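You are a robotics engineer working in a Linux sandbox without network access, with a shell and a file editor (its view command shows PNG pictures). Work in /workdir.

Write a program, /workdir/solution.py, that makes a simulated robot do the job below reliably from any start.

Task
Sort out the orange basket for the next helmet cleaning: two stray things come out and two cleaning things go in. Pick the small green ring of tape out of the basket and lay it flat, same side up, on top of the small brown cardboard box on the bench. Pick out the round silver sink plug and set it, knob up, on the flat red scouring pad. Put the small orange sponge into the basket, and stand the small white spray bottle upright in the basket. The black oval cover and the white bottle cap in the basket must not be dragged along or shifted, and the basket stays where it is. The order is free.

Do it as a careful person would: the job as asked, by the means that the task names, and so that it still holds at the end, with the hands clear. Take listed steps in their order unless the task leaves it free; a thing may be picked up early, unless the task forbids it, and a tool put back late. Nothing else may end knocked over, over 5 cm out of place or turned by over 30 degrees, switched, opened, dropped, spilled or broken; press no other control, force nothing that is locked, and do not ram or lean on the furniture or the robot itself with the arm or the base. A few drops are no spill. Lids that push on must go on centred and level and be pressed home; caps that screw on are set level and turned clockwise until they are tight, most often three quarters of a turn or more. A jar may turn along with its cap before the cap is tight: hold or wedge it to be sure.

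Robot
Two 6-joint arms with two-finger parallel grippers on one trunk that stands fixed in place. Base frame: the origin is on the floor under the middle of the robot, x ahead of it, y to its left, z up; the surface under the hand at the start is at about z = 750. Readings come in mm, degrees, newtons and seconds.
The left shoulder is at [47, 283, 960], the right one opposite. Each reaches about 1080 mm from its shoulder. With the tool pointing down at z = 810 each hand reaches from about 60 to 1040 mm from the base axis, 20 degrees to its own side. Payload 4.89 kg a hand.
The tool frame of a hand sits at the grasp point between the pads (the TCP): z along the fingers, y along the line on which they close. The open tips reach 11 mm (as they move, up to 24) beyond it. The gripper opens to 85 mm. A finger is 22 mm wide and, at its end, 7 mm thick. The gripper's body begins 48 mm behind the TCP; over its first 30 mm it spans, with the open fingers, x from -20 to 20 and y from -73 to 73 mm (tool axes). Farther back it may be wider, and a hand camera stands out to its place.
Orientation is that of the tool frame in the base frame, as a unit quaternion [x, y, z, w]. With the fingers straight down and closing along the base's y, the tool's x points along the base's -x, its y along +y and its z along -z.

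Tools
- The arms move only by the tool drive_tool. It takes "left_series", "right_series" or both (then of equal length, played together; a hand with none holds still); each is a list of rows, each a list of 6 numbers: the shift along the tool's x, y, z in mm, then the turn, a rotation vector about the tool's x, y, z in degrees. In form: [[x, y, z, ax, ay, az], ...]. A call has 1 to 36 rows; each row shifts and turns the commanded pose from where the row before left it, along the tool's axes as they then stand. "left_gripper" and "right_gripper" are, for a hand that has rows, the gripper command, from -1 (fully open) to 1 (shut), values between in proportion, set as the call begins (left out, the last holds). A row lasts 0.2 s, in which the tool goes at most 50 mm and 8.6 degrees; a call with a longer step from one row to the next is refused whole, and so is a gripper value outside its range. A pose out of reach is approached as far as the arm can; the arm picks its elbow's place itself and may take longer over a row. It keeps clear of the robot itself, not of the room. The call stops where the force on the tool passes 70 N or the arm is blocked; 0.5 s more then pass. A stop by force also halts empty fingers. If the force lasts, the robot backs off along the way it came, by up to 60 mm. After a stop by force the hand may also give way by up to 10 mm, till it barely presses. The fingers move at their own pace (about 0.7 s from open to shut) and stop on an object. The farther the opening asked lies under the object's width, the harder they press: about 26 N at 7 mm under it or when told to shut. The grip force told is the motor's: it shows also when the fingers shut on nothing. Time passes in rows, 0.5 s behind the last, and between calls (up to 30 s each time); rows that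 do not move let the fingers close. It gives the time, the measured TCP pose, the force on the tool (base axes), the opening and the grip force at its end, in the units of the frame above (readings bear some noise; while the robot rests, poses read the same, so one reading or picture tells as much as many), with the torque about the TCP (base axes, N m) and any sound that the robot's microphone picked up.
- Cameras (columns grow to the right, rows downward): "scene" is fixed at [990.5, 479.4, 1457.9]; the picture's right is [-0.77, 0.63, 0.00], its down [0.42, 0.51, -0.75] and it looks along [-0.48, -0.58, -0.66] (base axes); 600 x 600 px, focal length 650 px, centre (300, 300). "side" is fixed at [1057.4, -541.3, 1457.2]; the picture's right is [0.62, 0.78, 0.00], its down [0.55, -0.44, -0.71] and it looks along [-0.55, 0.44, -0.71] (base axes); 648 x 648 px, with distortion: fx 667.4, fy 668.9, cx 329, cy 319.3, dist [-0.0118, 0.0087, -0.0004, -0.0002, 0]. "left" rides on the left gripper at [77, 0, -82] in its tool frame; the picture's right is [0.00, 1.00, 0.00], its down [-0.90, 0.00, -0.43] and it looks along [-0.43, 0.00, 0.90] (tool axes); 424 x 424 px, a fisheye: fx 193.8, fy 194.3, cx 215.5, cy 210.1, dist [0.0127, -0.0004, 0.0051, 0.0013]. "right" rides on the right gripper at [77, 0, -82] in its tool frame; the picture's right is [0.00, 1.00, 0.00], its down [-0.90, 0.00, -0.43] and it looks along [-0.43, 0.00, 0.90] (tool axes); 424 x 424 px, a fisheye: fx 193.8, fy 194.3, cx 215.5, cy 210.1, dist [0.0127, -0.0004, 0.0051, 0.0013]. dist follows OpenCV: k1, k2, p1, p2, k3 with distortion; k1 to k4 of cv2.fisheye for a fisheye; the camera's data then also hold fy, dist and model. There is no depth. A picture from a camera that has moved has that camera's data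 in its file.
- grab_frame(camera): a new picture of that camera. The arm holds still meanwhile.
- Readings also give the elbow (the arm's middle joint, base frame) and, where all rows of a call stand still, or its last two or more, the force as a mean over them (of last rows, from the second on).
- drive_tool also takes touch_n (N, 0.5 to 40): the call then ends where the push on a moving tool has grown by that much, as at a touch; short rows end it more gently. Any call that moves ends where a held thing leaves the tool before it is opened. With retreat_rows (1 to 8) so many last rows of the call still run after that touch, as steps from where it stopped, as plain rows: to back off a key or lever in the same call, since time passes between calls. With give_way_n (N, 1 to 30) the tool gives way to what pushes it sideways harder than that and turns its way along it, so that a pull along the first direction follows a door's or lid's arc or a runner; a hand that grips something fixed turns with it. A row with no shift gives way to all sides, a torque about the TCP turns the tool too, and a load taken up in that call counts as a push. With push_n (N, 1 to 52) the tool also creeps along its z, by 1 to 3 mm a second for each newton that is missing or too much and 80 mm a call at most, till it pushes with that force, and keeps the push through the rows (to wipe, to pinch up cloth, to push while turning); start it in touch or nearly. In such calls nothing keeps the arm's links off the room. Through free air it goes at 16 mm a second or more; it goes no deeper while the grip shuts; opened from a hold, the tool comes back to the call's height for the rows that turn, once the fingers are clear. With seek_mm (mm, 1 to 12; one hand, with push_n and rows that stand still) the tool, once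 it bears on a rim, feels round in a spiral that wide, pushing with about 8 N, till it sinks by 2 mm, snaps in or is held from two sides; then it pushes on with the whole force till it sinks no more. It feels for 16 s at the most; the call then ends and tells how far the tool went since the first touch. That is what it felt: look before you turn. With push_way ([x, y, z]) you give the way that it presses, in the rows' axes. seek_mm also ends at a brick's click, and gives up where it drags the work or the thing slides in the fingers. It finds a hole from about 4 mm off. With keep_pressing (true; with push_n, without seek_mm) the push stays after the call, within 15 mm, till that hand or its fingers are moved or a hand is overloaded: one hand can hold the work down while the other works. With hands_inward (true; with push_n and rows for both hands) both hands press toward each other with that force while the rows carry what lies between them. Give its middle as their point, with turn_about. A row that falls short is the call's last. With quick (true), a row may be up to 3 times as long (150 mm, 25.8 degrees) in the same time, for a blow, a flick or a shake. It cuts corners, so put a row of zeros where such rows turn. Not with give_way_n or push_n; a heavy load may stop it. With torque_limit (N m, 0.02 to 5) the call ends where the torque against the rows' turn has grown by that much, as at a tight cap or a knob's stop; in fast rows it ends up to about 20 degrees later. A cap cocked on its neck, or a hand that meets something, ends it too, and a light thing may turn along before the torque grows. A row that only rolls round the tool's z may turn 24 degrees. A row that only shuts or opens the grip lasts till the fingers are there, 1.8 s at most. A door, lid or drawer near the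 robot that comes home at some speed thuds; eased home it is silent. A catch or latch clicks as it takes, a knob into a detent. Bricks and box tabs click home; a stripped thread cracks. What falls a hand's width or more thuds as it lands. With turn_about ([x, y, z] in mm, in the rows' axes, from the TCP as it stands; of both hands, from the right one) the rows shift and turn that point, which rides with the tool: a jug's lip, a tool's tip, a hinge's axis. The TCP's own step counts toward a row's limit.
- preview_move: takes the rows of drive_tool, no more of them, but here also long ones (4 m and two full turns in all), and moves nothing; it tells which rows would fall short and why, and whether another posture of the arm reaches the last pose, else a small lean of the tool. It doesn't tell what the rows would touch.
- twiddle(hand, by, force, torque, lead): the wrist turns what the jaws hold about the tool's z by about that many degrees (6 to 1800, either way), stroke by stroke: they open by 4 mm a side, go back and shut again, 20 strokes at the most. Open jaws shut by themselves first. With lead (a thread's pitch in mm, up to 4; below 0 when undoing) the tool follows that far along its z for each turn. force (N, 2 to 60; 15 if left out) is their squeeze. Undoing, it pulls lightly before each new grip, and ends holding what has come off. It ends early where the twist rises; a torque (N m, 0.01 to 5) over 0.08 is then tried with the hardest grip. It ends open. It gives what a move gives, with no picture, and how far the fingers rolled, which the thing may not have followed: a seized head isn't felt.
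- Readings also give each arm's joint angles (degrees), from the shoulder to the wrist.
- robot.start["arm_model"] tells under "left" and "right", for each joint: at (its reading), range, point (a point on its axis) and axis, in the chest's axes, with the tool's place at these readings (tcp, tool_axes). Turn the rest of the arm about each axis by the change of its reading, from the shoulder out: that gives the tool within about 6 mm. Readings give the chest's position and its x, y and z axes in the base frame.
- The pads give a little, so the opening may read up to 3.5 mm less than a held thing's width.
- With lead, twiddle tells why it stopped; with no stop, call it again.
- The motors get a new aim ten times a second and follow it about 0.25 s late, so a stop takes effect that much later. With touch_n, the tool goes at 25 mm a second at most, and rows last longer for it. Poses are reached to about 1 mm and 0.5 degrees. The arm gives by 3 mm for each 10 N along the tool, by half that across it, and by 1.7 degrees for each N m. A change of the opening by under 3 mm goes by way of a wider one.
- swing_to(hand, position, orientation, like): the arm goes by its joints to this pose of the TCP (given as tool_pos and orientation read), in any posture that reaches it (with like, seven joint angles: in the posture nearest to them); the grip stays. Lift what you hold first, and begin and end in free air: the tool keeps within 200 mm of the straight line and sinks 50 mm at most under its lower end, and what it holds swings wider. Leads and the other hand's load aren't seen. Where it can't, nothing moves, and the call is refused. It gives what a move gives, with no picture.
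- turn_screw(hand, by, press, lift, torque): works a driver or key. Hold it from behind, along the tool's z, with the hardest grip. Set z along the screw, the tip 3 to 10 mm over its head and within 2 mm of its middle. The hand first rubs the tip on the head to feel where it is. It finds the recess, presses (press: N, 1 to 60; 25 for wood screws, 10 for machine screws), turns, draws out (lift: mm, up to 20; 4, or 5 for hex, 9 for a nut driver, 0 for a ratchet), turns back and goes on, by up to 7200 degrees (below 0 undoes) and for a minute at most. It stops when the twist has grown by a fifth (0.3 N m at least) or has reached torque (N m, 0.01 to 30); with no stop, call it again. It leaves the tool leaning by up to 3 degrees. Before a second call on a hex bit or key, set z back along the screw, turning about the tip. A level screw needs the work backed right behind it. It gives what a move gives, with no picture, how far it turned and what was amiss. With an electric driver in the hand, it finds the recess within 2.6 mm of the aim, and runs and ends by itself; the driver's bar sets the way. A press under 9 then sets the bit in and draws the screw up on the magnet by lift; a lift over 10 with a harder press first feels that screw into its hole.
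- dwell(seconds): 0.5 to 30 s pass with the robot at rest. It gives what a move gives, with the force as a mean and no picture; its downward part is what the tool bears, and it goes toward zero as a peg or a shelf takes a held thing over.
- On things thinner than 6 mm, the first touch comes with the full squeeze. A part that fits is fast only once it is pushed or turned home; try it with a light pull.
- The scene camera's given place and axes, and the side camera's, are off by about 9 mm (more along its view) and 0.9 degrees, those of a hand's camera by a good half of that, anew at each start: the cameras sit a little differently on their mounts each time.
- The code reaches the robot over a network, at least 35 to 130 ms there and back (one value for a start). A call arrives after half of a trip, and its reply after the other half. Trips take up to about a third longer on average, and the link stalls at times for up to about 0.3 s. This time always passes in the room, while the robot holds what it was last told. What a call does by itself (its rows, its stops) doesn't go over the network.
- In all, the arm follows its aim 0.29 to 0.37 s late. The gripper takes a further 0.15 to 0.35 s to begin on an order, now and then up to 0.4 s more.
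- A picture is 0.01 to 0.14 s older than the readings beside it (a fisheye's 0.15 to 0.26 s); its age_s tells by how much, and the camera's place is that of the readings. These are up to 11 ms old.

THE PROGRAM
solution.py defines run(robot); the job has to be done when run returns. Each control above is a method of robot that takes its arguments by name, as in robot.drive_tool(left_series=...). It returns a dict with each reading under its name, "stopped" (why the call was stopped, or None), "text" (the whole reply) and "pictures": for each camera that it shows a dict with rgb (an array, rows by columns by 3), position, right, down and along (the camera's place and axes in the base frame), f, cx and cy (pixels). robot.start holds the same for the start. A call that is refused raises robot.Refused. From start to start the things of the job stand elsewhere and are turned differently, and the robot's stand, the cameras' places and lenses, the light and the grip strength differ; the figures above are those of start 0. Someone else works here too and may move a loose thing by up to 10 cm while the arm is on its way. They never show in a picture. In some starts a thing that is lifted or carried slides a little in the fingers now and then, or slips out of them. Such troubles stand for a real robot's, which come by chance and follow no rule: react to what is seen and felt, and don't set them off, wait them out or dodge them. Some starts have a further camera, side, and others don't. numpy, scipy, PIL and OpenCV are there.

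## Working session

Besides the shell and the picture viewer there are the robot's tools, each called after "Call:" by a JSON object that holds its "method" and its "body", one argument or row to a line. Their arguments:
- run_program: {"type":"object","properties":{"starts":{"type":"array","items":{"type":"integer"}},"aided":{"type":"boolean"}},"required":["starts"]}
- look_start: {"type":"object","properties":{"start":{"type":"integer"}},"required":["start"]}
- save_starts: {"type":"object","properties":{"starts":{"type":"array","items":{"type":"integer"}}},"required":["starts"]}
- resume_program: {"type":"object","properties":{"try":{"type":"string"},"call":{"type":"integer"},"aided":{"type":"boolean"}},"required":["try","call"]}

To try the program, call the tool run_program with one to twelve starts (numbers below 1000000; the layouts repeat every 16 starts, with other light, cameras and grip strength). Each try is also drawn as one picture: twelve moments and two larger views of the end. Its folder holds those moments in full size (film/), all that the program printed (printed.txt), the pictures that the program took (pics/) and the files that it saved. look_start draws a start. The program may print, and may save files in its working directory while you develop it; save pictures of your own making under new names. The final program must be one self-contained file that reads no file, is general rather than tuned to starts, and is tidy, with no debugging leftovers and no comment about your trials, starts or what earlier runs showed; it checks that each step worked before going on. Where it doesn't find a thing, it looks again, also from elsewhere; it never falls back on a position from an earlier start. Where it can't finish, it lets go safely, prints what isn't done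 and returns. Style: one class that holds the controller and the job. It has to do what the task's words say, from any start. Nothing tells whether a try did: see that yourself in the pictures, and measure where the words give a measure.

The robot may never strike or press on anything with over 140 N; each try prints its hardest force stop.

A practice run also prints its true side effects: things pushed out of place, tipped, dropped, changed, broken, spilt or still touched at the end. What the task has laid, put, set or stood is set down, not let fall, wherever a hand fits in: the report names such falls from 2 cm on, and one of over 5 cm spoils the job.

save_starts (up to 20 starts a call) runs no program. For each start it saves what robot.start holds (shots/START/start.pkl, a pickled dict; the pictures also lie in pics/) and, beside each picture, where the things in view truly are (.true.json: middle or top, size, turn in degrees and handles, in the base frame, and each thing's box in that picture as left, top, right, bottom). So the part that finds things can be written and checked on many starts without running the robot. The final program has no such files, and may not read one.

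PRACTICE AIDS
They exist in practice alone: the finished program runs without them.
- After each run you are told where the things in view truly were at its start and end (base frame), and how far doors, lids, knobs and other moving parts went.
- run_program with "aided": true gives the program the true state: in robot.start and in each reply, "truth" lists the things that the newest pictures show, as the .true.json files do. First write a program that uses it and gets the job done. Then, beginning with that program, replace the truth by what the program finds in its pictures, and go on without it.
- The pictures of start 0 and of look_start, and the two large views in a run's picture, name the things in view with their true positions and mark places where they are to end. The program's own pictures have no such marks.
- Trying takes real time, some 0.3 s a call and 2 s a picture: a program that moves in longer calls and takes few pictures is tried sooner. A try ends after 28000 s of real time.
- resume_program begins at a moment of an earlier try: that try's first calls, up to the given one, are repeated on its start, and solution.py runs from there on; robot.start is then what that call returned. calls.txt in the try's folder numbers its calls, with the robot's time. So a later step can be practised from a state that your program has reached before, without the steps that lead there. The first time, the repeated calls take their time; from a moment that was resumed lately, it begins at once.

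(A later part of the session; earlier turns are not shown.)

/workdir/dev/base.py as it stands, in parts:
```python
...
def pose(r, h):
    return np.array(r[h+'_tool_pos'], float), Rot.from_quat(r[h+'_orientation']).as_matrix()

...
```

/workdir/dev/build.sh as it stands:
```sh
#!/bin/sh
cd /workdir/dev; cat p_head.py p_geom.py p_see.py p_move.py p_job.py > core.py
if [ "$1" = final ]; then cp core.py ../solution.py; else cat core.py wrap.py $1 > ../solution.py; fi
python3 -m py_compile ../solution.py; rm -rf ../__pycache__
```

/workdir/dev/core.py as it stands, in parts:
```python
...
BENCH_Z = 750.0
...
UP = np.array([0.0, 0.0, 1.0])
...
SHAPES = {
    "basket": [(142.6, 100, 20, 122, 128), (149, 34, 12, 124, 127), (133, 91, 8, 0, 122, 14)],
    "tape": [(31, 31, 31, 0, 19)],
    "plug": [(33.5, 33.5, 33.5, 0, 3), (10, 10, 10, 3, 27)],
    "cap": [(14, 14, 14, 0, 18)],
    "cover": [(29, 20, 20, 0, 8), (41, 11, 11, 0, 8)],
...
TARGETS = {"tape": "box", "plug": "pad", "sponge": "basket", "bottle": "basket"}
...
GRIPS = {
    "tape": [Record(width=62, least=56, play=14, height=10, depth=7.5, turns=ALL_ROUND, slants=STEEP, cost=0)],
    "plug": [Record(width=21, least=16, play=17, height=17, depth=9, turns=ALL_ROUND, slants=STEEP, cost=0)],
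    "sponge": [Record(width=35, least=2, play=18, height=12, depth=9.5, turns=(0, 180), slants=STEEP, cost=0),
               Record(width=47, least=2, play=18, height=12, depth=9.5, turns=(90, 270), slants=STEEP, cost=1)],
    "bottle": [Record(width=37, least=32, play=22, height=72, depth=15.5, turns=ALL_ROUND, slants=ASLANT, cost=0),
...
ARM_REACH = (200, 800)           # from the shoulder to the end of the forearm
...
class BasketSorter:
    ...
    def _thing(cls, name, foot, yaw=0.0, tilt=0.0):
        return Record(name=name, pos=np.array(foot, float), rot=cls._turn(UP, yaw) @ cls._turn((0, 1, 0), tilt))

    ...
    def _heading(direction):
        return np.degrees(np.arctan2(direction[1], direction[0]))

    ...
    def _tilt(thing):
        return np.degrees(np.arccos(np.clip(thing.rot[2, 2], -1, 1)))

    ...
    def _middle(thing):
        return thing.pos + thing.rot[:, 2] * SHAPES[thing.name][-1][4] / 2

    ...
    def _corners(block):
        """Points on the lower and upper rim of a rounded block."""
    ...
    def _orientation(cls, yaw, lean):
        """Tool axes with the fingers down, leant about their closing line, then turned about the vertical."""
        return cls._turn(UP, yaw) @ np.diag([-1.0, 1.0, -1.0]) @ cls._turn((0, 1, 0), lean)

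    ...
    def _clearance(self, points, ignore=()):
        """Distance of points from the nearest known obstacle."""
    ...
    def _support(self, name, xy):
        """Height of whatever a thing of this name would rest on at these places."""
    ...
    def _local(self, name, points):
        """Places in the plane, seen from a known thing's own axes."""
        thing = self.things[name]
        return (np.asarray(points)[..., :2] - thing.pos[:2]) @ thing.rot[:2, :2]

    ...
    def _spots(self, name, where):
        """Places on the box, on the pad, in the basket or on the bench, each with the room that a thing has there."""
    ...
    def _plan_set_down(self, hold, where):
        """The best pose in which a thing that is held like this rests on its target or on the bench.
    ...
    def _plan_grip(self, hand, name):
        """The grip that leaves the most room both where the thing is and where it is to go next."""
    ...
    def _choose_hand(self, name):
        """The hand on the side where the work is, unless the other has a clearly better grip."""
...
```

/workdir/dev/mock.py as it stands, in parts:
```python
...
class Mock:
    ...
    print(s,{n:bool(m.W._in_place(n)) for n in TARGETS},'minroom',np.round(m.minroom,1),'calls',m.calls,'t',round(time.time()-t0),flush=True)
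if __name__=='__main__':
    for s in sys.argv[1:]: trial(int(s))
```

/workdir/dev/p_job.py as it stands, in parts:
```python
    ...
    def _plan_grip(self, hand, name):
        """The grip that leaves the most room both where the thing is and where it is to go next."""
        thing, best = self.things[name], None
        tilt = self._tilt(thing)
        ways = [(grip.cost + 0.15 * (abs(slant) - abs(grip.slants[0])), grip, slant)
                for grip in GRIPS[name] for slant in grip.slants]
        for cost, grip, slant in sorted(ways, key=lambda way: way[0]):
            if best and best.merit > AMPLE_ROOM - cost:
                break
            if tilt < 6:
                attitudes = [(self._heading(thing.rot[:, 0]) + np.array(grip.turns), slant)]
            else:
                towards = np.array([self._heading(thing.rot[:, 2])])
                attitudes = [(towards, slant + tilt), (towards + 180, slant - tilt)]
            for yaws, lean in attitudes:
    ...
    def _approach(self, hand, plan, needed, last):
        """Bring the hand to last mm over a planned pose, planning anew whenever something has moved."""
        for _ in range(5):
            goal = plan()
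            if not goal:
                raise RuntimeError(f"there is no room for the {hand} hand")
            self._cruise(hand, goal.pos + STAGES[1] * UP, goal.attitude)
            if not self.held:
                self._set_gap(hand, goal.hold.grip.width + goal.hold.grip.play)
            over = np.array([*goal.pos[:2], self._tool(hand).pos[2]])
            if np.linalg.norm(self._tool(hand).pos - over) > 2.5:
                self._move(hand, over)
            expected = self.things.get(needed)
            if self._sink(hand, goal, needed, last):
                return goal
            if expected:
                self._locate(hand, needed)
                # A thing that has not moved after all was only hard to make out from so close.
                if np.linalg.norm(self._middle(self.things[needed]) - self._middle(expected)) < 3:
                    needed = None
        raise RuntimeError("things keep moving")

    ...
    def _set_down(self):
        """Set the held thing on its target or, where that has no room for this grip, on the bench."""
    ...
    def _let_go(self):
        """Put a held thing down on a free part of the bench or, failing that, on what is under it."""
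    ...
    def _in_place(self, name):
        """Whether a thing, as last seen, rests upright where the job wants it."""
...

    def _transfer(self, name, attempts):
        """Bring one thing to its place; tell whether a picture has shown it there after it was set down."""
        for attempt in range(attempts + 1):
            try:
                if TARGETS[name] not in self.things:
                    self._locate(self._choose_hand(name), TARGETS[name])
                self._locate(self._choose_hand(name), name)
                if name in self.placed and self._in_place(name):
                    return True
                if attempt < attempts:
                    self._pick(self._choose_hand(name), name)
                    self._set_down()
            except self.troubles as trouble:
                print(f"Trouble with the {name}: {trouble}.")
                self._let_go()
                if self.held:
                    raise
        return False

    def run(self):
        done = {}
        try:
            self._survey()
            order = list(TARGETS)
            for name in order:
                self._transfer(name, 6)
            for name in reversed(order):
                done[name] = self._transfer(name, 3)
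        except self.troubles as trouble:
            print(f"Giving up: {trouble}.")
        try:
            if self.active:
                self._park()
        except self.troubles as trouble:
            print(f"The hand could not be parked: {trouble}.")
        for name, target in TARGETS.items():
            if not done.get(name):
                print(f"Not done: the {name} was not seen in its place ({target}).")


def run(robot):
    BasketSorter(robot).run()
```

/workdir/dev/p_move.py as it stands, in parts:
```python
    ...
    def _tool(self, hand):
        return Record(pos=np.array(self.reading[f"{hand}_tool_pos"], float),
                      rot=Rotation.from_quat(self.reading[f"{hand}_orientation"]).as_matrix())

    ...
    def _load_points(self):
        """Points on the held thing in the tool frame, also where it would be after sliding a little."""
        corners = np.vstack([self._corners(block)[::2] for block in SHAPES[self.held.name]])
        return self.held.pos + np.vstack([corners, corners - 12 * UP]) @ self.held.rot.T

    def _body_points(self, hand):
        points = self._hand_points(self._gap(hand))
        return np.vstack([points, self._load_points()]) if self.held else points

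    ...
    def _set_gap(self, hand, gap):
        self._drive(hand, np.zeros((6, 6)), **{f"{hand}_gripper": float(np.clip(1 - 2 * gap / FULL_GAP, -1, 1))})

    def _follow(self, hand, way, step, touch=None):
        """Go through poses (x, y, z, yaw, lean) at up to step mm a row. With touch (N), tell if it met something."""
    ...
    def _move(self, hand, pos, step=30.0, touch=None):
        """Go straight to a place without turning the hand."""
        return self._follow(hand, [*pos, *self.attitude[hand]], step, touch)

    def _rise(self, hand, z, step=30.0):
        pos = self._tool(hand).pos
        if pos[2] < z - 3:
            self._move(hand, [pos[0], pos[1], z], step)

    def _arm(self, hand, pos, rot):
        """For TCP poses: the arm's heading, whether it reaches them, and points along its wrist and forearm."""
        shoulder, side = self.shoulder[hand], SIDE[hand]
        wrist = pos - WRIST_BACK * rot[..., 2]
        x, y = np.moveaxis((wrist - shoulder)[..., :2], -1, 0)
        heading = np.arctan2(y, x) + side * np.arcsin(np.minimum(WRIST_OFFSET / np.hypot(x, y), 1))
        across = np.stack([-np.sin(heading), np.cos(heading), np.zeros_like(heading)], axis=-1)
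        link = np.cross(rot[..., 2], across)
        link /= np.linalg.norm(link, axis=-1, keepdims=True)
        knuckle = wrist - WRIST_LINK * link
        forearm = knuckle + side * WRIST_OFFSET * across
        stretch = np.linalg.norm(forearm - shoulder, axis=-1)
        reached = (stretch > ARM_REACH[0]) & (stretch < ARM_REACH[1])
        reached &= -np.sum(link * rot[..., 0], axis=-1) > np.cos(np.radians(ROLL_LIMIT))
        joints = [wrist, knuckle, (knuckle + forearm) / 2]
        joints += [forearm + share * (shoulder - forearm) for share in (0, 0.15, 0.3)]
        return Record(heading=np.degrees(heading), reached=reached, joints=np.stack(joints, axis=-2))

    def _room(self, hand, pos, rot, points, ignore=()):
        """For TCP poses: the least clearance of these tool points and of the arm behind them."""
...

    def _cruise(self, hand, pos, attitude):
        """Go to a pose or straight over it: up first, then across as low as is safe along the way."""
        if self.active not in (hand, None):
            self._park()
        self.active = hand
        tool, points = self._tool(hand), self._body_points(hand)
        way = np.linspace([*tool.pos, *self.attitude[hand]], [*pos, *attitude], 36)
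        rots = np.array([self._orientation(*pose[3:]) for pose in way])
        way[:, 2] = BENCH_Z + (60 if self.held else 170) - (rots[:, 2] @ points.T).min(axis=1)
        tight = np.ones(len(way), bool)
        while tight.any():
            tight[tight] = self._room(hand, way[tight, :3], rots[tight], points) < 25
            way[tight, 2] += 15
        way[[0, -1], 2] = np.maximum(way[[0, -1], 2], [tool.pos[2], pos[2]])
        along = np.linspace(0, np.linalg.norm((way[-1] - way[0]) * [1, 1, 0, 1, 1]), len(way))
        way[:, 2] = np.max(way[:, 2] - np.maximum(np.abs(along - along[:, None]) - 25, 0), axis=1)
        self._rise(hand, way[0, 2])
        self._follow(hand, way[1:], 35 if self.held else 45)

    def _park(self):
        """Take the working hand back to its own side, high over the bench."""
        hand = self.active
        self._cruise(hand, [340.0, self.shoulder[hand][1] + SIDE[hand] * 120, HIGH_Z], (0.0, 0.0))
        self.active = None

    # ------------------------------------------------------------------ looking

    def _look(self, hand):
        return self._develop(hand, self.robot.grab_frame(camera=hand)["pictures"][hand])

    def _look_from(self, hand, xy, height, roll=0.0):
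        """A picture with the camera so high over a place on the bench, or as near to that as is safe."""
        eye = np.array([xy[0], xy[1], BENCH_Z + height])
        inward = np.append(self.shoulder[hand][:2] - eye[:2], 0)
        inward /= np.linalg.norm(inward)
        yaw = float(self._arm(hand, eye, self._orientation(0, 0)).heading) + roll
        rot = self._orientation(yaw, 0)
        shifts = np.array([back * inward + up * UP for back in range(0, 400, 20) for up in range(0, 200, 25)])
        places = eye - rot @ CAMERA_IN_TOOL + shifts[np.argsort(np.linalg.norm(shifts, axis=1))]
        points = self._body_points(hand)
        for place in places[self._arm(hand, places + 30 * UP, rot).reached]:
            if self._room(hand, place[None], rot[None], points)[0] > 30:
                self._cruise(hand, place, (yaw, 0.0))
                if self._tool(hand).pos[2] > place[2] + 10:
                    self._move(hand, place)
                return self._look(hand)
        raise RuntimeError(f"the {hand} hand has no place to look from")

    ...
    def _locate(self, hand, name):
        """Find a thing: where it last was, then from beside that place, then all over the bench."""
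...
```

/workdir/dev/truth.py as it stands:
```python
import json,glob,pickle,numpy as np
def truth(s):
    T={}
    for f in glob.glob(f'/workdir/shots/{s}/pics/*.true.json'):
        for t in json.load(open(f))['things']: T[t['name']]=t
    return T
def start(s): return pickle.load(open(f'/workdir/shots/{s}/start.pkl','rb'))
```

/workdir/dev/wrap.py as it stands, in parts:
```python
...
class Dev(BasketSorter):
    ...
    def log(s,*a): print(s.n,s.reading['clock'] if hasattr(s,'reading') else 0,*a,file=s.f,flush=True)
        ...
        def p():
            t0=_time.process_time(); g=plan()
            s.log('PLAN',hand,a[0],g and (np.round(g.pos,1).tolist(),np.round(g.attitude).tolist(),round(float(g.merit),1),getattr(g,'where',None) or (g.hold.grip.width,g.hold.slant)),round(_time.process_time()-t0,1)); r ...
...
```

View /workdir/out/a.png

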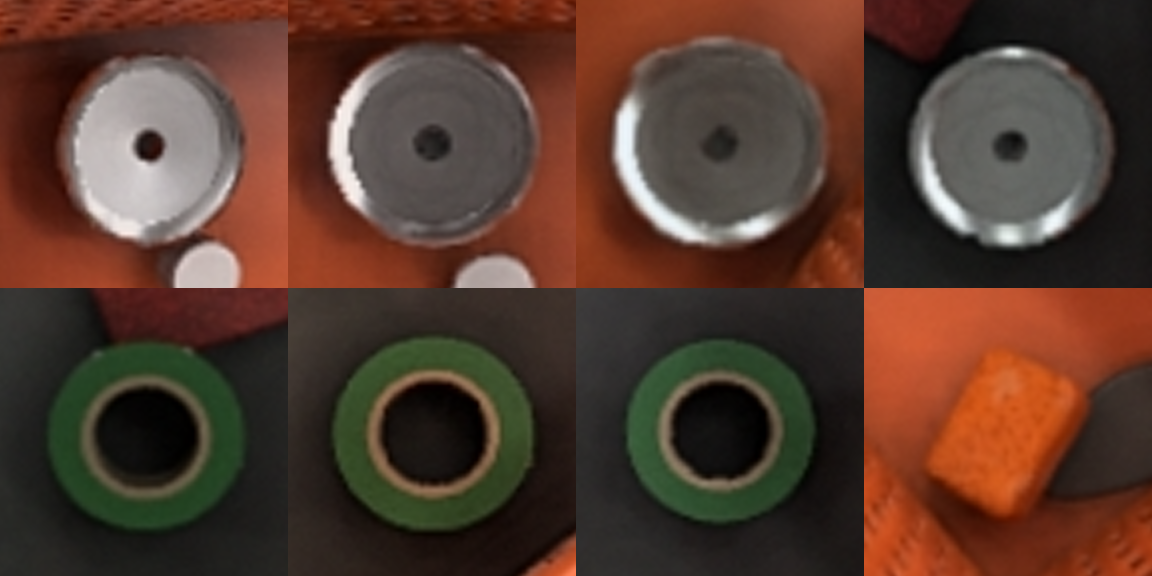

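```bash
cd /workdir/dev; python3 - <<'EOF'
s=open('p_move.py').read()
a=s.index('    def _cruise('); b=s.index('    def _park(')
s=s[:a]+'''    def _cruise(self, hand, pos, attitude):
        """Go to a pose or near over it: up first, then across as low as is safe and within reach."""
        if self.active not in (hand, None):
            self._park()
        self.active = hand
        tool, points = self._tool(hand), self._body_points(hand)
        way = np.linspace([*tool.pos, *self.attitude[hand]], [*pos, *attitude], 36)
        rots = np.array([self._orientation(*pose[3:]) for pose in way])
        along = np.linspace(0, np.linalg.norm((way[-1] - way[0]) * [1, 1, 0, 1, 1]), len(way))
        slack = np.maximum(np.abs(along - along[:, None]) - 25, 0)
        way[:, 2] = BENCH_Z + (60 if self.held else 170) - (rots[:, 2] @ points.T).min(axis=1)
        way[[0, -1], 2] = np.maximum(way[[0, -1], 2], [tool.pos[2], pos[2]])
        for _ in range(40):
            way[:, 2] = np.max(way[:, 2] - slack, axis=1)
            tight = self._room(hand, way[:, :3], rots, points) < 25
            excess = self._arm(hand, way[:, :3], rots).stretch - ARM_REACH[1]
            if not tight.any() and excess.max() < 5:
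                break
            outward = way[:, :2] - self.shoulder[hand][:2]
            pull = np.clip(np.max(excess - slack, axis=1), 0, 15)
            way[:, :2] -= outward * (pull / np.linalg.norm(outward, axis=1))[:, None]
            way[tight, 2] += 15
        else:
            raise RuntimeError(f"the {hand} hand has no free way")
        climb = np.linspace(tool.pos, [*tool.pos[:2], way[0, 2]], 20)
        self._rise(hand, climb[self._arm(hand, climb, tool.rot).reached, 2].max(initial=0))
        self._follow(hand, way, 35 if self.held else 45)

'''+s[b:]
s=s.replace("return Record(heading=np.degrees(heading), reached=reached, joints","return Record(heading=np.degrees(heading), stretch=stretch, reached=reached, joints")
s=s.replace("for back in range(0, 400, 20)","for back in range(0, 900, 20)")
s=s.replace("                if self._tool(hand).pos[2] > place[2] + 10:\n","                if np.linalg.norm(self._tool(hand).pos - place) > 10:\n")
s=s.replace("corners - 12 * UP","corners - 20 * UP")
open('p_move.py','w').write(s)
s=open('p_job.py').read()
s=s.replace('''            over = np.array([*goal.pos[:2], self._tool(hand).pos[2]])
            if np.linalg.norm(self._tool(hand).pos - over) > 2.5:
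                self._move(hand, over)
''','''            over = goal.pos + min(self._tool(hand).pos[2] - goal.pos[2], 180) * UP
            if np.linalg.norm((self._tool(hand).pos - over)[:2]) > 3:
                self._move(hand, over)
''')
open('p_job.py','w').write(s)
EOF
./build.sh; export OMP_NUM_THREADS=1 OPENBLAS_NUM_THREADS=1; (python3 mock.py 1 3 5 7 8 9 10 11 2>&1 | cut -c1-150) ; grep -E "PLAN" /tmp/mock/dev.txt | cut -c1-120
```

```text
OUT OF REACH right [ 759.  -49. 1068.]
OUT OF REACH right [ 766.  -45. 1068.]
OUT OF REACH right [ 772.  -42. 1068.]
OUT OF REACH right [ 778.  -39. 1068.]
1 {'tape': True, 'plug': True, 'sponge': True, 'bottle': True} minroom [ 0.7 25. ] calls 91 t 19
3 {'tape': True, 'plug': True, 'sponge': True, 'bottle': True} minroom [ 0.6 25. ] calls 91 t 18
5 {'tape': True, 'plug': True, 'sponge': True, 'bottle': True} minroom [ 0.6 25. ] calls 93 t 20
7 {'tape': True, 'plug': True, 'sponge': True, 'bottle': True} minroom [ 0.6 25. ] calls 92 t 18
8 {'tape': True, 'plug': True, 'sponge': True, 'bottle': True} minroom [ 0.5 25. ] calls 90 t 17
9 {'tape': True, 'plug': True, 'sponge': True, 'bottle': True} minroom [ 0.5 25. ] calls 92 t 19
10 {'tape': True, 'plug': True, 'sponge': True, 'bottle': True} minroom [ 0.5 25. ] calls 96 t 20
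11 {'tape': True, 'plug': True, 'sponge': True, 'bottle': True} minroom [ 0.5 25. ] calls 92 t 18
24 14.0 PLAN right tape ([595.0, -125.0, 774.9], [20.0, 0.0], 12.9, (62, 0)) 0.1
35 21.0 PLAN right box ([646.1, -439.5, 810.9], [11.0, 0.0], 10.9, 'box') 0.0
48 30.0 PLAN right plug ([489.5, -110.0, 788.5], [-0.0, 26.0], 10.0, (21, 26)) 0.1
59 37.0 PLAN right pad ([445.5, -380.5, 793.5], [-90.0, 26.0], 15.6, 'pad') 0.0
75 48.0 PLAN left sponge ([520.1, 250.0, 775.6], [-10.0, 0.0], 14.3, (35, 0)) 0.1
86 55.0 PLAN left basket ([595.3, -125.2, 779.6], [-12.0, 0.0], 16.7, 'basket') 0.0
105 68.0 PLAN left bottle ([497.3, 343.5, 832.1], [-87.0, 32.0], 14.9, (37, 32)) 0.1
114 74.0 PLAN left basket ([529.6, -81.7, 836.0], [-87.0, 32.0], 16.8, 'basket') 0.1
```

```bash
cd /workdir/dev; cat > feas.py <<'EOF'
import sys,copy
sys.argv=sys.argv[:1]+sys.argv[1:]
from mock import *
from multiprocessing import Pool
def world(s,stage):
    m=Mock(s); W=m.W
    W.bench=cv2.convexHull(np.array([t.pos[:2] for t in W.things.values()],np.float32))
    for n in list(TARGETS)[:stage]:
        spot=W._spots(n,TARGETS[n])[0][0]; W.things[n]=W._thing(n,spot,W._heading(W.things['basket'].rot[:,0]))
    return W
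def free(W,t,inside):
    P=np.vstack([t.pos+W._corners(b)@t.rot.T for b in SHAPES[t.name]]); P[:,2]=np.maximum(P[:,2],t.pos[2]+5 if W._tilt(t)<5 else 759)
    if (W._support('tape',t.pos[:2])==754)!=inside: return False
    return W._clearance(P,(t.name,)).min()>0.5 and 380<W._middle(t)[0]<900
def case(a):
    s,moved,seed=a; rng=np.random.default_rng(seed); lying=moved=='lying'
    if lying: moved='bottle'
    job={'box':'tape','pad':'plug'}.get(moved,moved)
    W=world(s,list(TARGETS).index(job)); t0=W.things[moved]
    for _ in range(300):
        d=rng.uniform(30,100); an=rng.uniform(0,7)
        t=W._thing(moved,t0.pos+[d*np.cos(an),d*np.sin(an),0],rng.uniform(0,360))
        if lying: t=W._thing(moved,t.pos+[0,0,18.5],rng.uniform(0,360),90); t.pos-=66*t.rot[:,2]
        if free(W,t,moved in('tape','plug')): break
    else: return None
    W.things[moved]=t
    h=W._choose_hand(job); p=W._plan_grip(h,job)
    return (s,np.round(W._local('basket',W._middle(t))).astype(int).tolist(),p and round(p.merit,1), p and bool(W._plan_set_down(p.hold,TARGETS[job])))
if __name__=='__main__':
  for moved in sys.argv[1].split(','):
    with Pool(2) as p: R=[r for r in p.map(case,[(s,moved,s*100+k) for s in range(16) for k in range(int(sys.argv[2]))]) if r]
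    bad=[r[:2] for r in R if r[2] is None]
    print(moved,len(R),'infeasible',len(bad),'via bench',sum(r[3] is False for r in R),bad[:14],flush=True)
EOF
export OMP_NUM_THREADS=1 OPENBLAS_NUM_THREADS=1; time python3 feas.py tape,plug,box,pad,sponge,bottle,lying 5
```

```text
tape 80 infeasible 4 via bench 0 [(0, [54, -42]), (1, [56, -38]), (10, [52, -38]), (11, [48, 34])]
plug 80 infeasible 0 via bench 0 []
box 80 infeasible 0 via bench 0 []
pad 80 infeasible 0 via bench 0 []
sponge 80 infeasible 1 via bench 0 [(2, [-5, 152])]
bottle 80 infeasible 0 via bench 0 []
lying 80 infeasible 3 via bench 28 [(7, [205, 156]), (8, [-278, -271]), (12, [-467, -459])]
real	1m17.432s
user	2m24.948s
sys	0m1.819s
```

```bash
cd /workdir/dev; grep -lE "held thing left" ../runs/008*/dev.txt; grep -E "TRUTH slid" ../runs/008*/dev.txt | awk '{print $1,$5,$6,$7,$8,$9}' | cut -c9-80 | awk -F: '!s[$1]++'; python3 - <<'EOF'
s=open('p_job.py').read()
s=s.replace('''        ways = [(grip.cost + 0.15 * (abs(slant) - abs(grip.slants[0])), grip, slant)
                for grip in GRIPS[name] for slant in grip.slants]
''','''        grips = GRIPS[name] + [Record(**vars(grip) | {"play": 8, "cost": grip.cost + 8}) for grip in GRIPS[name]]
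        ways = [(grip.cost + 0.15 * (abs(slant) - abs(grip.slants[0])), grip, slant)
                for grip in grips for slant in grip.slants]
''')
a=s.index('    def _transfer('); b=s.index('    def run(self)')
s=s[:a]+'''    def _transfer(self, name, attempts):
        """Bring one thing to its place; tell whether a picture has shown it there.

        A thing that fell into its place is picked up and set down again, if there is room for that.
        """
        troubles = []
        for attempt in range(attempts + 1):
            try:
                if TARGETS[name] not in self.things:
                    self._locate(self._choose_hand(name), TARGETS[name])
                self._locate(self._choose_hand(name), name)
                hand = self._choose_hand(name)
                if self._in_place(name) and (name in self.placed or not self._plan_grip(hand, name)):
                    return True
                if attempt < attempts:
                    self._pick(hand, name)
                    self._set_down()
            except self.troubles as trouble:
                print(f"Trouble with the {name}: {trouble}.")
                self._let_go()
                if self.held:
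                    raise
                troubles.append(str(trouble))
                if troubles[-3:] == 3 * troubles[-1:]:
                    break
        return False

'''+s[b:]
open('p_job.py','w').write(s)
EOF
cat > tlie.py <<'EOF'

class Test(Dev):
    """tips the bottle over beside where it stood"""
    def _pick(s,hand,name):
        super()._pick(hand,name)
        if name=='bottle' and not hasattr(s,'tipped'):
            s.tipped=1; T=s._tool(hand); yaw,lean=s.attitude[hand]
            rng=np.random.default_rng(int(s.reading['clock']*10))
            s._follow(hand,[*(T.pos+[0,0,25]),yaw+rng.uniform(-50,50),-0.4*lean],20)
            s.log('DROP bottle'); s._set_gap(hand,70); s._rise(hand,T.pos[2]+150); s._set_gap(hand,0)
EOF
./build.sh tlie.py;  export OMP_NUM_THREADS=1 OPENBLAS_NUM_THREADS=1; python3 feas.py tape,sponge,lying 5; python3 mock.py 2 | cut -c1-150
```

```text
008_start14/dev.txt:103 plug [ 3.7 0.1 -0.2]
008_start16/dev.txt:57 tape [-0.7 1. 5.6] tilt
008_start19/dev.txt:277 bottle [ 0.3 1.6 -1.3]
008_start21/dev.txt:64 tape [0.2 0.7 0.3] tilt
008_start23/dev.txt:491 bottle [-20.4 -22.7 0.1] tilt
008_start24/dev.txt:101 plug [-0.4 -0.6 -3.9] tilt
tape 80 infeasible 3 via bench 0 [(0, [54, -42]), (1, [56, -38]), (10, [52, -38])]
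sponge 80 infeasible 1 via bench 0 [(2, [-5, 152])]
lying 80 infeasible 2 via bench 28 [(7, [205, 156]), (8, [-278, -271])]
Trouble with the bottle: the bottle slipped out of the fingers.
2 {'tape': True, 'plug': True, 'sponge': True, 'bottle': True} minroom [ 0.6 25. ] calls 121 t 22
```

```bash
cd /workdir/dev; python3 - <<'EOF'
s=open('p_job.py').read()
s=s.replace('''        grips = GRIPS[name] + [Record(**vars(grip) | {"play": 8, "cost": grip.cost + 8}) for grip in GRIPS[name]]
''','').replace("for grip in grips for slant","for grip in GRIPS[name] for slant")
open('p_job.py','w').write(s)
EOF
./build.sh tlie.py
```

```text
(no output)
```

Call:
{"method": "run_program", "body": {
  "starts": [33,18,21,23,28],
  "aided": true
}}

```text
start 33: the program ran to its end; ended at 394 s after 168 calls; force stops 0; side effects: none; picture: runs/009_start33/film.png
truly, at the start (base frame, mm): insulating tape middle [621.0, -98.0, 763.0], turned -162.0 degrees; pivot kit box middle [791.0, -386.0, 770.0], turned 28.0 degrees; plug middle [515.0, -142.0, 767.0], turned -162.0 degrees; scouring pad middle [524.0, -496.0, 755.0], turned 86.0 degrees; orange applicator sponge middle [570.0, 200.0, 762.0]; basket top [593.0, -107.0, 754.0], turned -72.0 degrees; small white spray bottle middle [866.0, 14.0, 816.0], turned 33.0 degrees; spare pivot cover middle [686.0, -76.0, 758.0], turned -71.0 degrees; yellow oil bottle cap middle [573.0, -130.0, 763.0], turned -162.0 degrees; orange basket middle [593.0, -107.0, 815.0], turned -72.0 degrees; spray button middle [866.0, 14.0, 894.0], slid to -0.0 (shut 0.0, open 5.0); grey helmet visor middle [888.0, 243.0, 860.0], turned to -0.0 degrees (shut 0.0, open 75.0); grey helmet right vent slider middle [834.0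, 431.0, 957.0], slid to -0.0 (shut 0.0, open 9.0); grey helmet middle [888.0, 328.0, 879.0], turned 0.0 degrees
truly, at the end (base frame, mm): insulating tape middle [790.0, -384.0, 799.0], turned -107.0 degrees; pivot kit box middle [791.0, -386.0, 770.0], turned 28.0 degrees; plug middle [528.0, -499.0, 772.0], turned -101.0 degrees; scouring pad middle [524.0, -496.0, 754.0], turned 87.0 degrees; orange applicator sponge middle [623.0, -97.0, 766.0]; basket top [593.0, -107.0, 754.0], turned -72.0 degrees; small white spray bottle middle [564.0, -80.0, 820.0], turned -153.0 degrees; spare pivot cover middle [686.0, -77.0, 758.0], turned -71.0 degrees; yellow oil bottle cap middle [573.0, -129.0, 763.0], turned -162.0 degrees
truly, parts that move: spray button slides from 0 (shut) to 5 (open) mm: -0 at the start, -0 to -0 on the way, -0 at the end; grey helmet visor turns from 0 (shut) to 75 (open) degrees: -0 at the start, -0 to -0 on the way, -0 at the end; grey helmet right vent slider slides from 0 (shut) to 9 (open) mm: -0 at the start, -0 to -0 on the way, -0 at the end; grey helmet left vent slider slides from 0 (shut) to 9 (open) mm: -0 at the start, -0 to -0 on the way, -0 at the end; red helmet visor turns from 0 (shut) to 75 (open) degrees: 39.6 at the start, 39.6 to 39.6 on the way, 39.6 at the end; white helmet visor turns from 0 (shut) to 75 (open) degrees: -0 at the start, -0 to -0 on the way, -0 at the end; white helmet left vent slider slides from 0 (shut) to 9 (open) mm: -0 at the start, -0 to -0 on the way, -0 at the end; black and yellow helmet visor turns from 0 (shut) to 75 (open) degrees: -0 at the start, -0 to -0 on the way, -0 at the end
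Trouble with the bottle: the right arm fell short of its goal.

start 18: the program ran to its end; ended at 443 s after 200 calls; force stops 0; side effects: none; picture: runs/009_start18/film.png
truly, at the start (base frame, mm): insulating tape middle [551.0, 101.0, 763.0], turned -180.0 degrees; pivot kit box middle [531.0, -197.0, 770.0], turned 61.0 degrees; plug middle [436.0, 92.0, 767.0], turned -180.0 degrees; scouring pad middle [471.0, -418.0, 754.0], turned -128.0 degrees; orange applicator sponge middle [470.0, 250.0, 762.0]; basket top [521.0, 101.0, 754.0], turned -90.0 degrees; small white spray bottle middle [585.0, 263.0, 816.0], turned -180.0 degrees; spare pivot cover middle [619.0, 101.0, 758.0], turned -89.0 degrees; yellow oil bottle cap middle [495.0, 86.0, 763.0], turned -180.0 degrees; spray button middle [585.0, 263.0, 894.0], slid to -0.0 (shut 0.0, open 5.0); grey helmet middle [788.0, 378.0, 879.0], turned 0.0 degrees; grey helmet visor middle [788.0, 293.0, 860.0], turned to -0.0 degrees (shut 0.0, open 75.0); orange basket middle [521.0, 101.0, 815.0], turned -90.0 degrees; yellow polishing cloth middle [849.0, -217.0, 754.0], its own corners [[768.0, -175.0, 753.0], [797.0, -179.0, 753.0], [928.0, -214.0, 757.0], [905.0, -163.0, 758.0]], 59% lying open; grey buffing cloth middle [867.0, -404.0, 759.0], its own corners [[820.0, -288.0, 758.0], [898.0, -506.0, 767.0], [829.0, -482.0, 761.0], [911.0, -271.0, 774.0]], 50% lying open; paper cup middle [814.0, -77.0, 778.0], turned -90.0 degrees
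truly, at the end (base frame, mm): insulating tape middle [532.0, -197.0, 799.0], turned 115.0 degrees; pivot kit box middle [531.0, -197.0, 770.0], turned 61.0 degrees; plug middle [472.0, -420.0, 772.0], turned -112.0 degrees; scouring pad middle [471.0, -418.0, 754.0], turned -128.0 degrees; orange applicator sponge middle [556.0, 115.0, 766.0]; basket top [524.0, 85.0, 754.0], turned -94.0 degrees; small white spray bottle middle [441.0, 89.0, 820.0], turned 60.0 degrees; spare pivot cover middle [622.0, 79.0, 758.0], turned -93.0 degrees; yellow oil bottle cap middle [497.0, 73.0, 763.0], turned 177.0 degrees
truly, parts that move: spray button slides from 0 (shut) to 5 (open) mm: -0 at the start, -0 to -0 on the way, -0 at the end; grey helmet visor turns from 0 (shut) to 75 (open) degrees: -0 at the start, -0 to -0 on the way, -0 at the end; white helmet visor turns from 0 (shut) to 75 (open) degrees: -0 at the start, -0 to -0 on the way, -0 at the end; red helmet visor turns from 0 (shut) to 75 (open) degrees: 39.6 at the start, 39.6 to 39.6 on the way, 39.6 at the end; grey helmet right vent slider slides from 0 (shut) to 9 (open) mm: -0 at the start, -0 to -0 on the way, -0 at the end; black and yellow helmet visor turns from 0 (shut) to 75 (open) degrees: -0 at the start, -0 to -0 on the way, -0 at the end
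Trouble with the bottle: the bottle slipped out of the fingers.

start 21: the program ran to its end; ended at 373 s after 177 calls; force stops 0; side effects: none; picture: runs/009_start21/film.png
truly, at the start (base frame, mm): insulating tape middle [539.0, 63.0, 763.0], turned -31.0 degrees; pivot kit box middle [612.0, -251.0, 770.0], turned 39.0 degrees; plug middle [642.0, 12.0, 767.0], turned -31.0 degrees; scouring pad middle [409.0, -295.0, 755.0], turned 39.0 degrees; orange applicator sponge middle [470.0, 300.0, 762.0]; basket top [565.0, 48.0, 754.0], turned 59.0 degrees; small white spray bottle middle [651.0, 245.0, 816.0], turned -88.0 degrees; spare pivot cover middle [481.0, 98.0, 758.0], turned 60.0 degrees; yellow oil bottle cap middle [595.0, 47.0, 763.0], turned -31.0 degrees; spray button middle [651.0, 245.0, 894.0], slid to -0.0 (shut 0.0, open 5.0); grey helmet right vent slider middle [734.0, 531.0, 957.0], slid to -0.0 (shut 0.0, open 9.0); grey helmet middle [788.0, 428.0, 879.0], turned 0.0 degrees; grey helmet visor middle [788.0, 343.0, 860.0], turned to -0.0 degrees (shut 0.0, open 75.0); chin strap ring middle [851.0, 295.0, 755.0], turned -90.0 degrees; orange basket middle [565.0, 48.0, 815.0], turned 59.0 degrees; yellow polishing cloth middle [849.0, -167.0, 754.0], its own corners [[768.0, -125.0, 753.0], [797.0, -129.0, 753.0], [928.0, -164.0, 757.0], [905.0, -113.0, 758.0]], 59% lying open
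truly, at the end (base frame, mm): insulating tape middle [614.0, -252.0, 799.0], turned -93.0 degrees; pivot kit box middle [612.0, -251.0, 770.0], turned 39.0 degrees; plug middle [408.0, -294.0, 772.0], turned -61.0 degrees; scouring pad middle [409.0, -295.0, 754.0], turned 39.0 degrees; orange applicator sponge middle [537.0, 70.0, 766.0]; basket top [565.0, 48.0, 754.0], turned 59.0 degrees; small white spray bottle middle [595.0, -7.0, 820.0], turned -143.0 degrees; spare pivot cover middle [481.0, 98.0, 758.0], turned 60.0 degrees; yellow oil bottle cap middle [595.0, 48.0, 763.0], turned -31.0 degrees
truly, parts that move: spray button slides from 0 (shut) to 5 (open) mm: -0 at the start, -0 to -0 on the way, -0 at the end; grey helmet right vent slider slides from 0 (shut) to 9 (open) mm: -0 at the start, -0 to -0 on the way, -0 at the end; grey helmet visor turns from 0 (shut) to 75 (open) degrees: -0 at the start, -0 to -0 on the way, -0 at the end; white helmet visor turns from 0 (shut) to 75 (open) degrees: -0 at the start, -0 to -0 on the way, -0 at the end; black and yellow helmet visor turns from 0 (shut) to 75 (open) degrees: -0 at the start, -0 to -0 on the way, -0 at the end; red helmet visor turns from 0 (shut) to 75 (open) degrees: 39.6 at the start, 39.6 to 39.6 on the way, 39.6 at the end
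Trouble with the bottle: the bottle slipped out of the fingers.

start 23: the program ran to its end; ended at 319 s after 153 calls; force stops 0; side effects: spray tipped; spray was dropped, not set down; small white spray bottle was let fall 9 cm into its place; picture: runs/009_start23/film.png
truly, at the start (base frame, mm): insulating tape middle [633.0, 83.0, 763.0], turned -160.0 degrees; pivot kit box middle [707.0, -248.0, 770.0], turned 137.0 degrees; plug middle [528.0, 36.0, 767.0], turned -160.0 degrees; scouring pad middle [513.0, -237.0, 755.0], turned -2.0 degrees; orange applicator sponge middle [520.0, 300.0, 762.0]; basket top [605.0, 73.0, 754.0], turned -70.0 degrees; small white spray bottle middle [647.0, 254.0, 816.0], turned 1.0 degrees; spare pivot cover middle [697.0, 106.0, 758.0], turned -69.0 degrees; yellow oil bottle cap middle [586.0, 50.0, 763.0], turned -160.0 degrees; spray button middle [647.0, 254.0, 894.0], slid to -0.0 (shut 0.0, open 5.0); grey helmet visor middle [838.0, 343.0, 860.0], turned to -0.0 degrees (shut 0.0, open 75.0); grey helmet middle [838.0, 428.0, 879.0], turned 0.0 degrees; grey helmet right vent slider middle [784.0, 531.0, 957.0], slid to -0.0 (shut 0.0, open 9.0); chin strap ring middle [901.0, 295.0, 755.0], turned -90.0 degrees; orange basket middle [605.0, 73.0, 815.0], turned -70.0 degrees; tissue scrap middle [974.0, 189.0, 754.0], its own corners [[962.0, 196.0, 752.0], [964.0, 179.0, 752.0], [986.0, 182.0, 753.0], [983.0, 197.0, 752.0]], 100% lying open
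truly, at the end (base frame, mm): insulating tape middle [707.0, -250.0, 799.0], turned -172.0 degrees; pivot kit box middle [707.0, -248.0, 770.0], turned 137.0 degrees; plug middle [515.0, -237.0, 772.0], turned -108.0 degrees; scouring pad middle [513.0, -237.0, 754.0], turned -2.0 degrees; orange applicator sponge middle [633.0, 84.0, 766.0]; basket top [605.0, 73.0, 754.0], turned -70.0 degrees; small white spray bottle middle [627.0, 235.0, 768.0], turned -37.0 degrees; spare pivot cover middle [697.0, 106.0, 758.0], turned -69.0 degrees; yellow oil bottle cap middle [586.0, 50.0, 763.0], turned -160.0 degrees
truly, parts that move: spray button slides from 0 (shut) to 5 (open) mm: -0 at the start, -0 to -0 on the way, -0 at the end; grey helmet visor turns from 0 (shut) to 75 (open) degrees: -0 at the start, -0 to -0 on the way, -0 at the end; grey helmet right vent slider slides from 0 (shut) to 9 (open) mm: -0 at the start, -0 to -0 on the way, -0 at the end; white helmet visor turns from 0 (shut) to 75 (open) degrees: -0 at the start, -0 to -0 on the way, -0 at the end; black and yellow helmet visor turns from 0 (shut) to 75 (open) degrees: -0 at the start, -0 to -0 on the way, -0 at the end; red helmet visor turns from 0 (shut) to 75 (open) degrees: 39.6 at the start, 39.6 to 39.6 on the way, 39.6 at the end
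Trouble with the bottle: the bottle slipped out of the fingers.
Trouble with the bottle: there is no room for the left hand.
Trouble with the bottle: there is no room for the left hand.
Trouble with the bottle: there is no room for the left hand.
Trouble with the bottle: there is no room for the left hand.
Trouble with the bottle: there is no room for the left hand.
Trouble with the bottle: there is no room for the left hand.
Not done: the bottle was not seen in its place (basket).

start 28: the program ran to its end; ended at 342 s after 156 calls; force stops 0; side effects: spray tipped; spray was dropped, not set down; small white spray bottle was let fall 10 cm into its place; picture: runs/009_start28/film.png
truly, at the start (base frame, mm): insulating tape middle [534.0, -191.0, 763.0], turned 37.0 degrees; pivot kit box middle [714.0, -403.0, 770.0], turned 117.0 degrees; plug middle [621.0, -115.0, 767.0], turned 37.0 degrees; scouring pad middle [511.0, -412.0, 755.0], turned -3.0 degrees; orange applicator sponge middle [470.0, 250.0, 762.0]; basket top [558.0, -173.0, 754.0], turned 127.0 degrees; small white spray bottle middle [594.0, 424.0, 816.0], turned 130.0 degrees; spare pivot cover middle [480.0, -232.0, 758.0], turned 128.0 degrees; yellow oil bottle cap middle [570.0, -145.0, 763.0], turned 37.0 degrees; orange basket middle [558.0, -173.0, 815.0], turned 127.0 degrees; grey helmet visor middle [788.0, 293.0, 860.0], turned to -0.0 degrees (shut 0.0, open 75.0); spray button middle [594.0, 424.0, 894.0], slid to -0.0 (shut 0.0, open 5.0); grey helmet middle [788.0, 379.0, 879.0], turned 0.0 degrees; grey helmet right vent slider middle [734.0, 481.0, 957.0], slid to -0.0 (shut 0.0, open 9.0); paper cup middle [814.0, -77.0, 778.0], turned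 -90.0 degrees; chin strap ring middle [851.0, 245.0, 755.0], turned -90.0 degrees
truly, at the end (base frame, mm): insulating tape middle [713.0, -405.0, 799.0], turned -13.0 degrees; pivot kit box middle [714.0, -403.0, 770.0], turned 117.0 degrees; plug middle [509.0, -412.0, 772.0], turned 42.0 degrees; scouring pad middle [510.0, -413.0, 754.0], turned -3.0 degrees; orange applicator sponge middle [529.0, -194.0, 766.0]; basket top [558.0, -173.0, 754.0], turned 127.0 degrees; small white spray bottle middle [606.0, 447.0, 768.0], turned 138.0 degrees; spare pivot cover middle [480.0, -232.0, 758.0], turned 128.0 degrees; yellow oil bottle cap middle [570.0, -145.0, 763.0], turned 37.0 degrees; grey helmet right vent slider middle [734.0, 481.0, 957.0], slid to -0.0 (shut 0.0, open 9.0)
truly, parts that move: grey helmet visor turns from 0 (shut) to 75 (open) degrees: -0 at the start, -0 to -0 on the way, -0 at the end; spray button slides from 0 (shut) to 5 (open) mm: -0 at the start, -0 to -0 on the way, -0 at the end; grey helmet right vent slider slides from 0 (shut) to 9 (open) mm: -0 at the start, -0 to -0 on the way, -0 at the end; red helmet visor turns from 0 (shut) to 75 (open) degrees: 39.6 at the start, 39.6 to 39.6 on the way, 39.6 at the end; white helmet visor turns from 0 (shut) to 75 (open) degrees: -0 at the start, -0 to -0 on the way, -0 at the end; black and yellow helmet visor turns from 0 (shut) to 75 (open) degrees: -0 at the start, -0 to -0 on the way, -0 at the end; white helmet left vent slider slides from 0 (shut) to 9 (open) mm: -0 at the start, -0 to -0 on the way, -0 at the end
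Trouble with the bottle: the bottle slipped out of the fingers.
Trouble with the bottle: there is no room for the left hand.
Trouble with the bottle: there is no room for the left hand.
Trouble with the bottle: there is no room for the left hand.
Trouble with the bottle: there is no room for the left hand.
Trouble with the bottle: there is no room for the left hand.
Trouble with the bottle: there is no room for the left hand.
Not done: the bottle was not seen in its place (basket).
```

```bash
cd /workdir; for s in 33 18 21 23 28; do echo "== $s"; awk '/TRANSFER \(.bottle., 6/{f=1} f' runs/009_start$s/dev.txt | grep -E "DROP|PLAN|TROUBLE|TRUTH|detect bottle|touch_n': 3" | cut -c1-140 | sed -E 's/^([0-9]+) [0-9.]+ +/\1 /' | head -$([ $s = 18 -o $s = 21 ] && echo 19 || echo 8); done
```

```text
== 33
101 detect bottle ([864.6, 16.2, 750.0], -17, 'tilt', 0, 'err', [-1.4, 2.2]) 0.78
103 detect bottle ([864.4, 16.0, 750.0], -3, 'tilt', 0, 'err', [-1.6, 2.0]) 0.77
103 PLAN right bottle ([864.0, 9.7, 832.1], [-93.0, 32.0], 14.6, (37, 32)) 0.1
108 detect bottle ([867.3, 14.8, 750.0], 10, 'tilt', 0, 'err', [1.3, 0.8]) 1.0
110 detect bottle ([866.8, 15.1, 750.0], 51, 'tilt', 0, 'err', [0.8, 1.1]) 0.98
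112 detect bottle ([866.8, 15.1, 750.0], -18, 'tilt', 0, 'err', [0.8, 1.1]) 1.0
115 TROUBLE RuntimeError('the right arm fell short of its goal')
115 PLAN right None ([553.8, 98.6, 832.3], [-101.0, 32.0], 18.3, 'bench') 0.0
== 18
100 detect bottle ([584.8, 263.6, 750.0], -6, 'tilt', 0, 'err', [-0.2, 0.6]) 1.0
102 detect bottle ([582.9, 264.0, 750.0], -12, 'tilt', 0, 'err', [-2.1, 1.0]) 0.98
102 PLAN left bottle ([583.1, 270.3, 832.1], [88.0, 32.0], 14.7, (37, 32)) 0.1
112 DROP bottle
115 TROUBLE RuntimeError('the bottle slipped out of the fingers')
117 TRUTH moved sponge [552.0, 126.0, 766.0] -> [554.0, 118.0, 766.0] tilt None
117 TRUTH moved bottle [585.0, 263.0, 816.0] -> [607.0, 260.0, 768.0] tilt 90
117 TRUTH moved cover [619.0, 101.0, 758.0] -> [620.0, 95.0, 758.0] tilt 0
117 TRUTH moved cap [495.0, 86.0, 763.0] -> [496.0, 82.0, 763.0] tilt 0
117 TRUTH moved basket [521.0, 101.0, 815.0] -> [523.0, 95.0, 815.0] tilt 0
117 detect bottle ([578.2, 321.7, 768.5], 115, 'tilt', 90, 'err', [-0.5, 2.1]) 1.0
119 detect bottle ([577.5, 320.5, 768.5], 116, 'tilt', 90, 'err', [-1.0, 0.9]) 0.97
121 detect bottle ([576.7, 320.5, 768.5], 116, 'tilt', 90, 'err', [-1.6, 1.0]) 0.93
121 PLAN left bottle ([606.7, 258.4, 780.0], [-64.0, -15.0], -0.6, (37, -105)) 0.1
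128 detect bottle ([579.1, 321.4, 768.5], 115, 'tilt', 90, 'err', [0.2, 1.7]) 1.0
130 detect bottle ([579.2, 321.2, 768.5], 115, 'tilt', 90, 'err', [0.4, 1.6]) 1.0
132 PLAN left bench ([452.4, -88.8, 780.1], [-150.0, -15.0], 12.3, 'bench') 0.1
135 TRUTH moved sponge [554.0, 118.0, 766.0] -> [556.0, 113.0, 766.0] tilt None
135 TRUTH slid bottle [-1.6 -0.6 -0.2] tilt 90
== 21
106 detect bottle ([651.9, 244.9, 750.0], 6, 'tilt', 0, 'err', [0.9, -0.1]) 1.0
108 detect bottle ([650.1, 245.4, 750.0], -24, 'tilt', 0, 'err', [-0.9, 0.4]) 1.0
108 PLAN left bottle ([644.0, 246.9, 832.1], [-14.0, -32.0], 16.0, (37, -32)) 0.0
114 detect bottle ([651.9, 244.8, 750.0], 20, 'tilt', 0, 'err', [0.9, -0.2]) 1.0
116 detect bottle ([650.2, 245.4, 750.0], -32, 'tilt', 0, 'err', [-0.8, 0.4]) 1.0
116 PLAN left bottle ([644.0, 246.7, 832.1], [-12.0, -32.0], 16.0, (37, -32)) 0.1
128 DROP bottle
131 TROUBLE RuntimeError('the bottle slipped out of the fingers')
134 TRUTH moved bottle [651.0, 245.0, 816.0] -> [670.0, 240.0, 768.0] tilt 90
134 detect bottle ([606.4, 259.3, 768.5], 164, 'tilt', 90, 'err', [-0.0, 1.4]) 0.99
136 detect bottle ([606.4, 257.6, 768.5], 164, 'tilt', 90, 'err', [-0.0, -0.3]) 0.97
138 detect bottle ([605.4, 258.0, 768.5], 164, 'tilt', 90, 'err', [-1.1, 0.1]) 0.98
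138 PLAN left bottle ([680.4, 236.9, 778.8], [-16.0, 30.0], 7.2, (37, -60)) 0.3
141 detect bottle ([605.7, 261.3, 768.5], 164, 'tilt', 90, 'err', [-0.8, 3.3]) 0.98
143 detect bottle ([606.1, 260.7, 768.5], 164, 'tilt', 90, 'err', [-0.4, 2.6]) 0.98
145 detect bottle ([606.4, 260.2, 768.5], 164, 'tilt', 90, 'err', [-0.2, 2.2]) 0.98
147 detect bottle ([606.4, 259.7, 768.5], 164, 'tilt', 90, 'err', [-0.1, 1.7]) 1.0
149 PLAN left basket ([587.0, 4.3, 833.4], [-61.0, -60.0], 10.4, 'basket') 0.1
157 drive l 31 {'touch_n': 3} [587.3, 4.1, 833.2] gap 36.3 44.1 F [-0.2, 0.3, -0.2] stopped in row 20 (left hand): the force on the 
== 23
101 detect bottle ([647.5, 253.3, 750.0], 9, 'tilt', 0, 'err', [0.5, -0.7]) 1.0
103 detect bottle ([647.6, 253.2, 750.0], 29, 'tilt', 0, 'err', [0.6, -0.8]) 1.0
103 PLAN left bottle ([647.7, 259.5, 832.1], [89.0, 32.0], 14.7, (37, 32)) 0.1
115 DROP bottle
118 TROUBLE RuntimeError('the bottle slipped out of the fingers')
120 TRUTH moved bottle [647.0, 254.0, 816.0] -> [627.0, 235.0, 768.0] tilt 90
120 detect bottle ([667.4, 288.3, 768.5], 53, 'tilt', 90, 'err', [1.0, 0.4]) 1.0
122 detect bottle ([666.9, 287.2, 768.5], 53, 'tilt', 90, 'err', [0.5, -0.7]) 0.96
== 28
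104 detect bottle ([594.3, 424.9, 750.0], 11, 'tilt', 0, 'err', [0.3, 0.9]) 1.0
106 detect bottle ([594.8, 424.8, 750.0], -14, 'tilt', 0, 'err', [0.8, 0.8]) 0.98
106 PLAN left bottle ([588.6, 424.1, 832.1], [6.0, -32.0], 16.0, (37, -32)) 0.1
118 DROP bottle
121 TROUBLE RuntimeError('the bottle slipped out of the fingers')
124 TRUTH moved bottle [594.0, 424.0, 816.0] -> [606.0, 447.0, 768.0] tilt 90
124 detect bottle ([561.0, 398.8, 768.5], 47, 'tilt', 90, 'err', [0.2, -0.1]) 1.0
126 detect bottle ([560.0, 399.9, 768.5], 47, 'tilt', 90, 'err', [-0.8, 0.9]) 0.97
```

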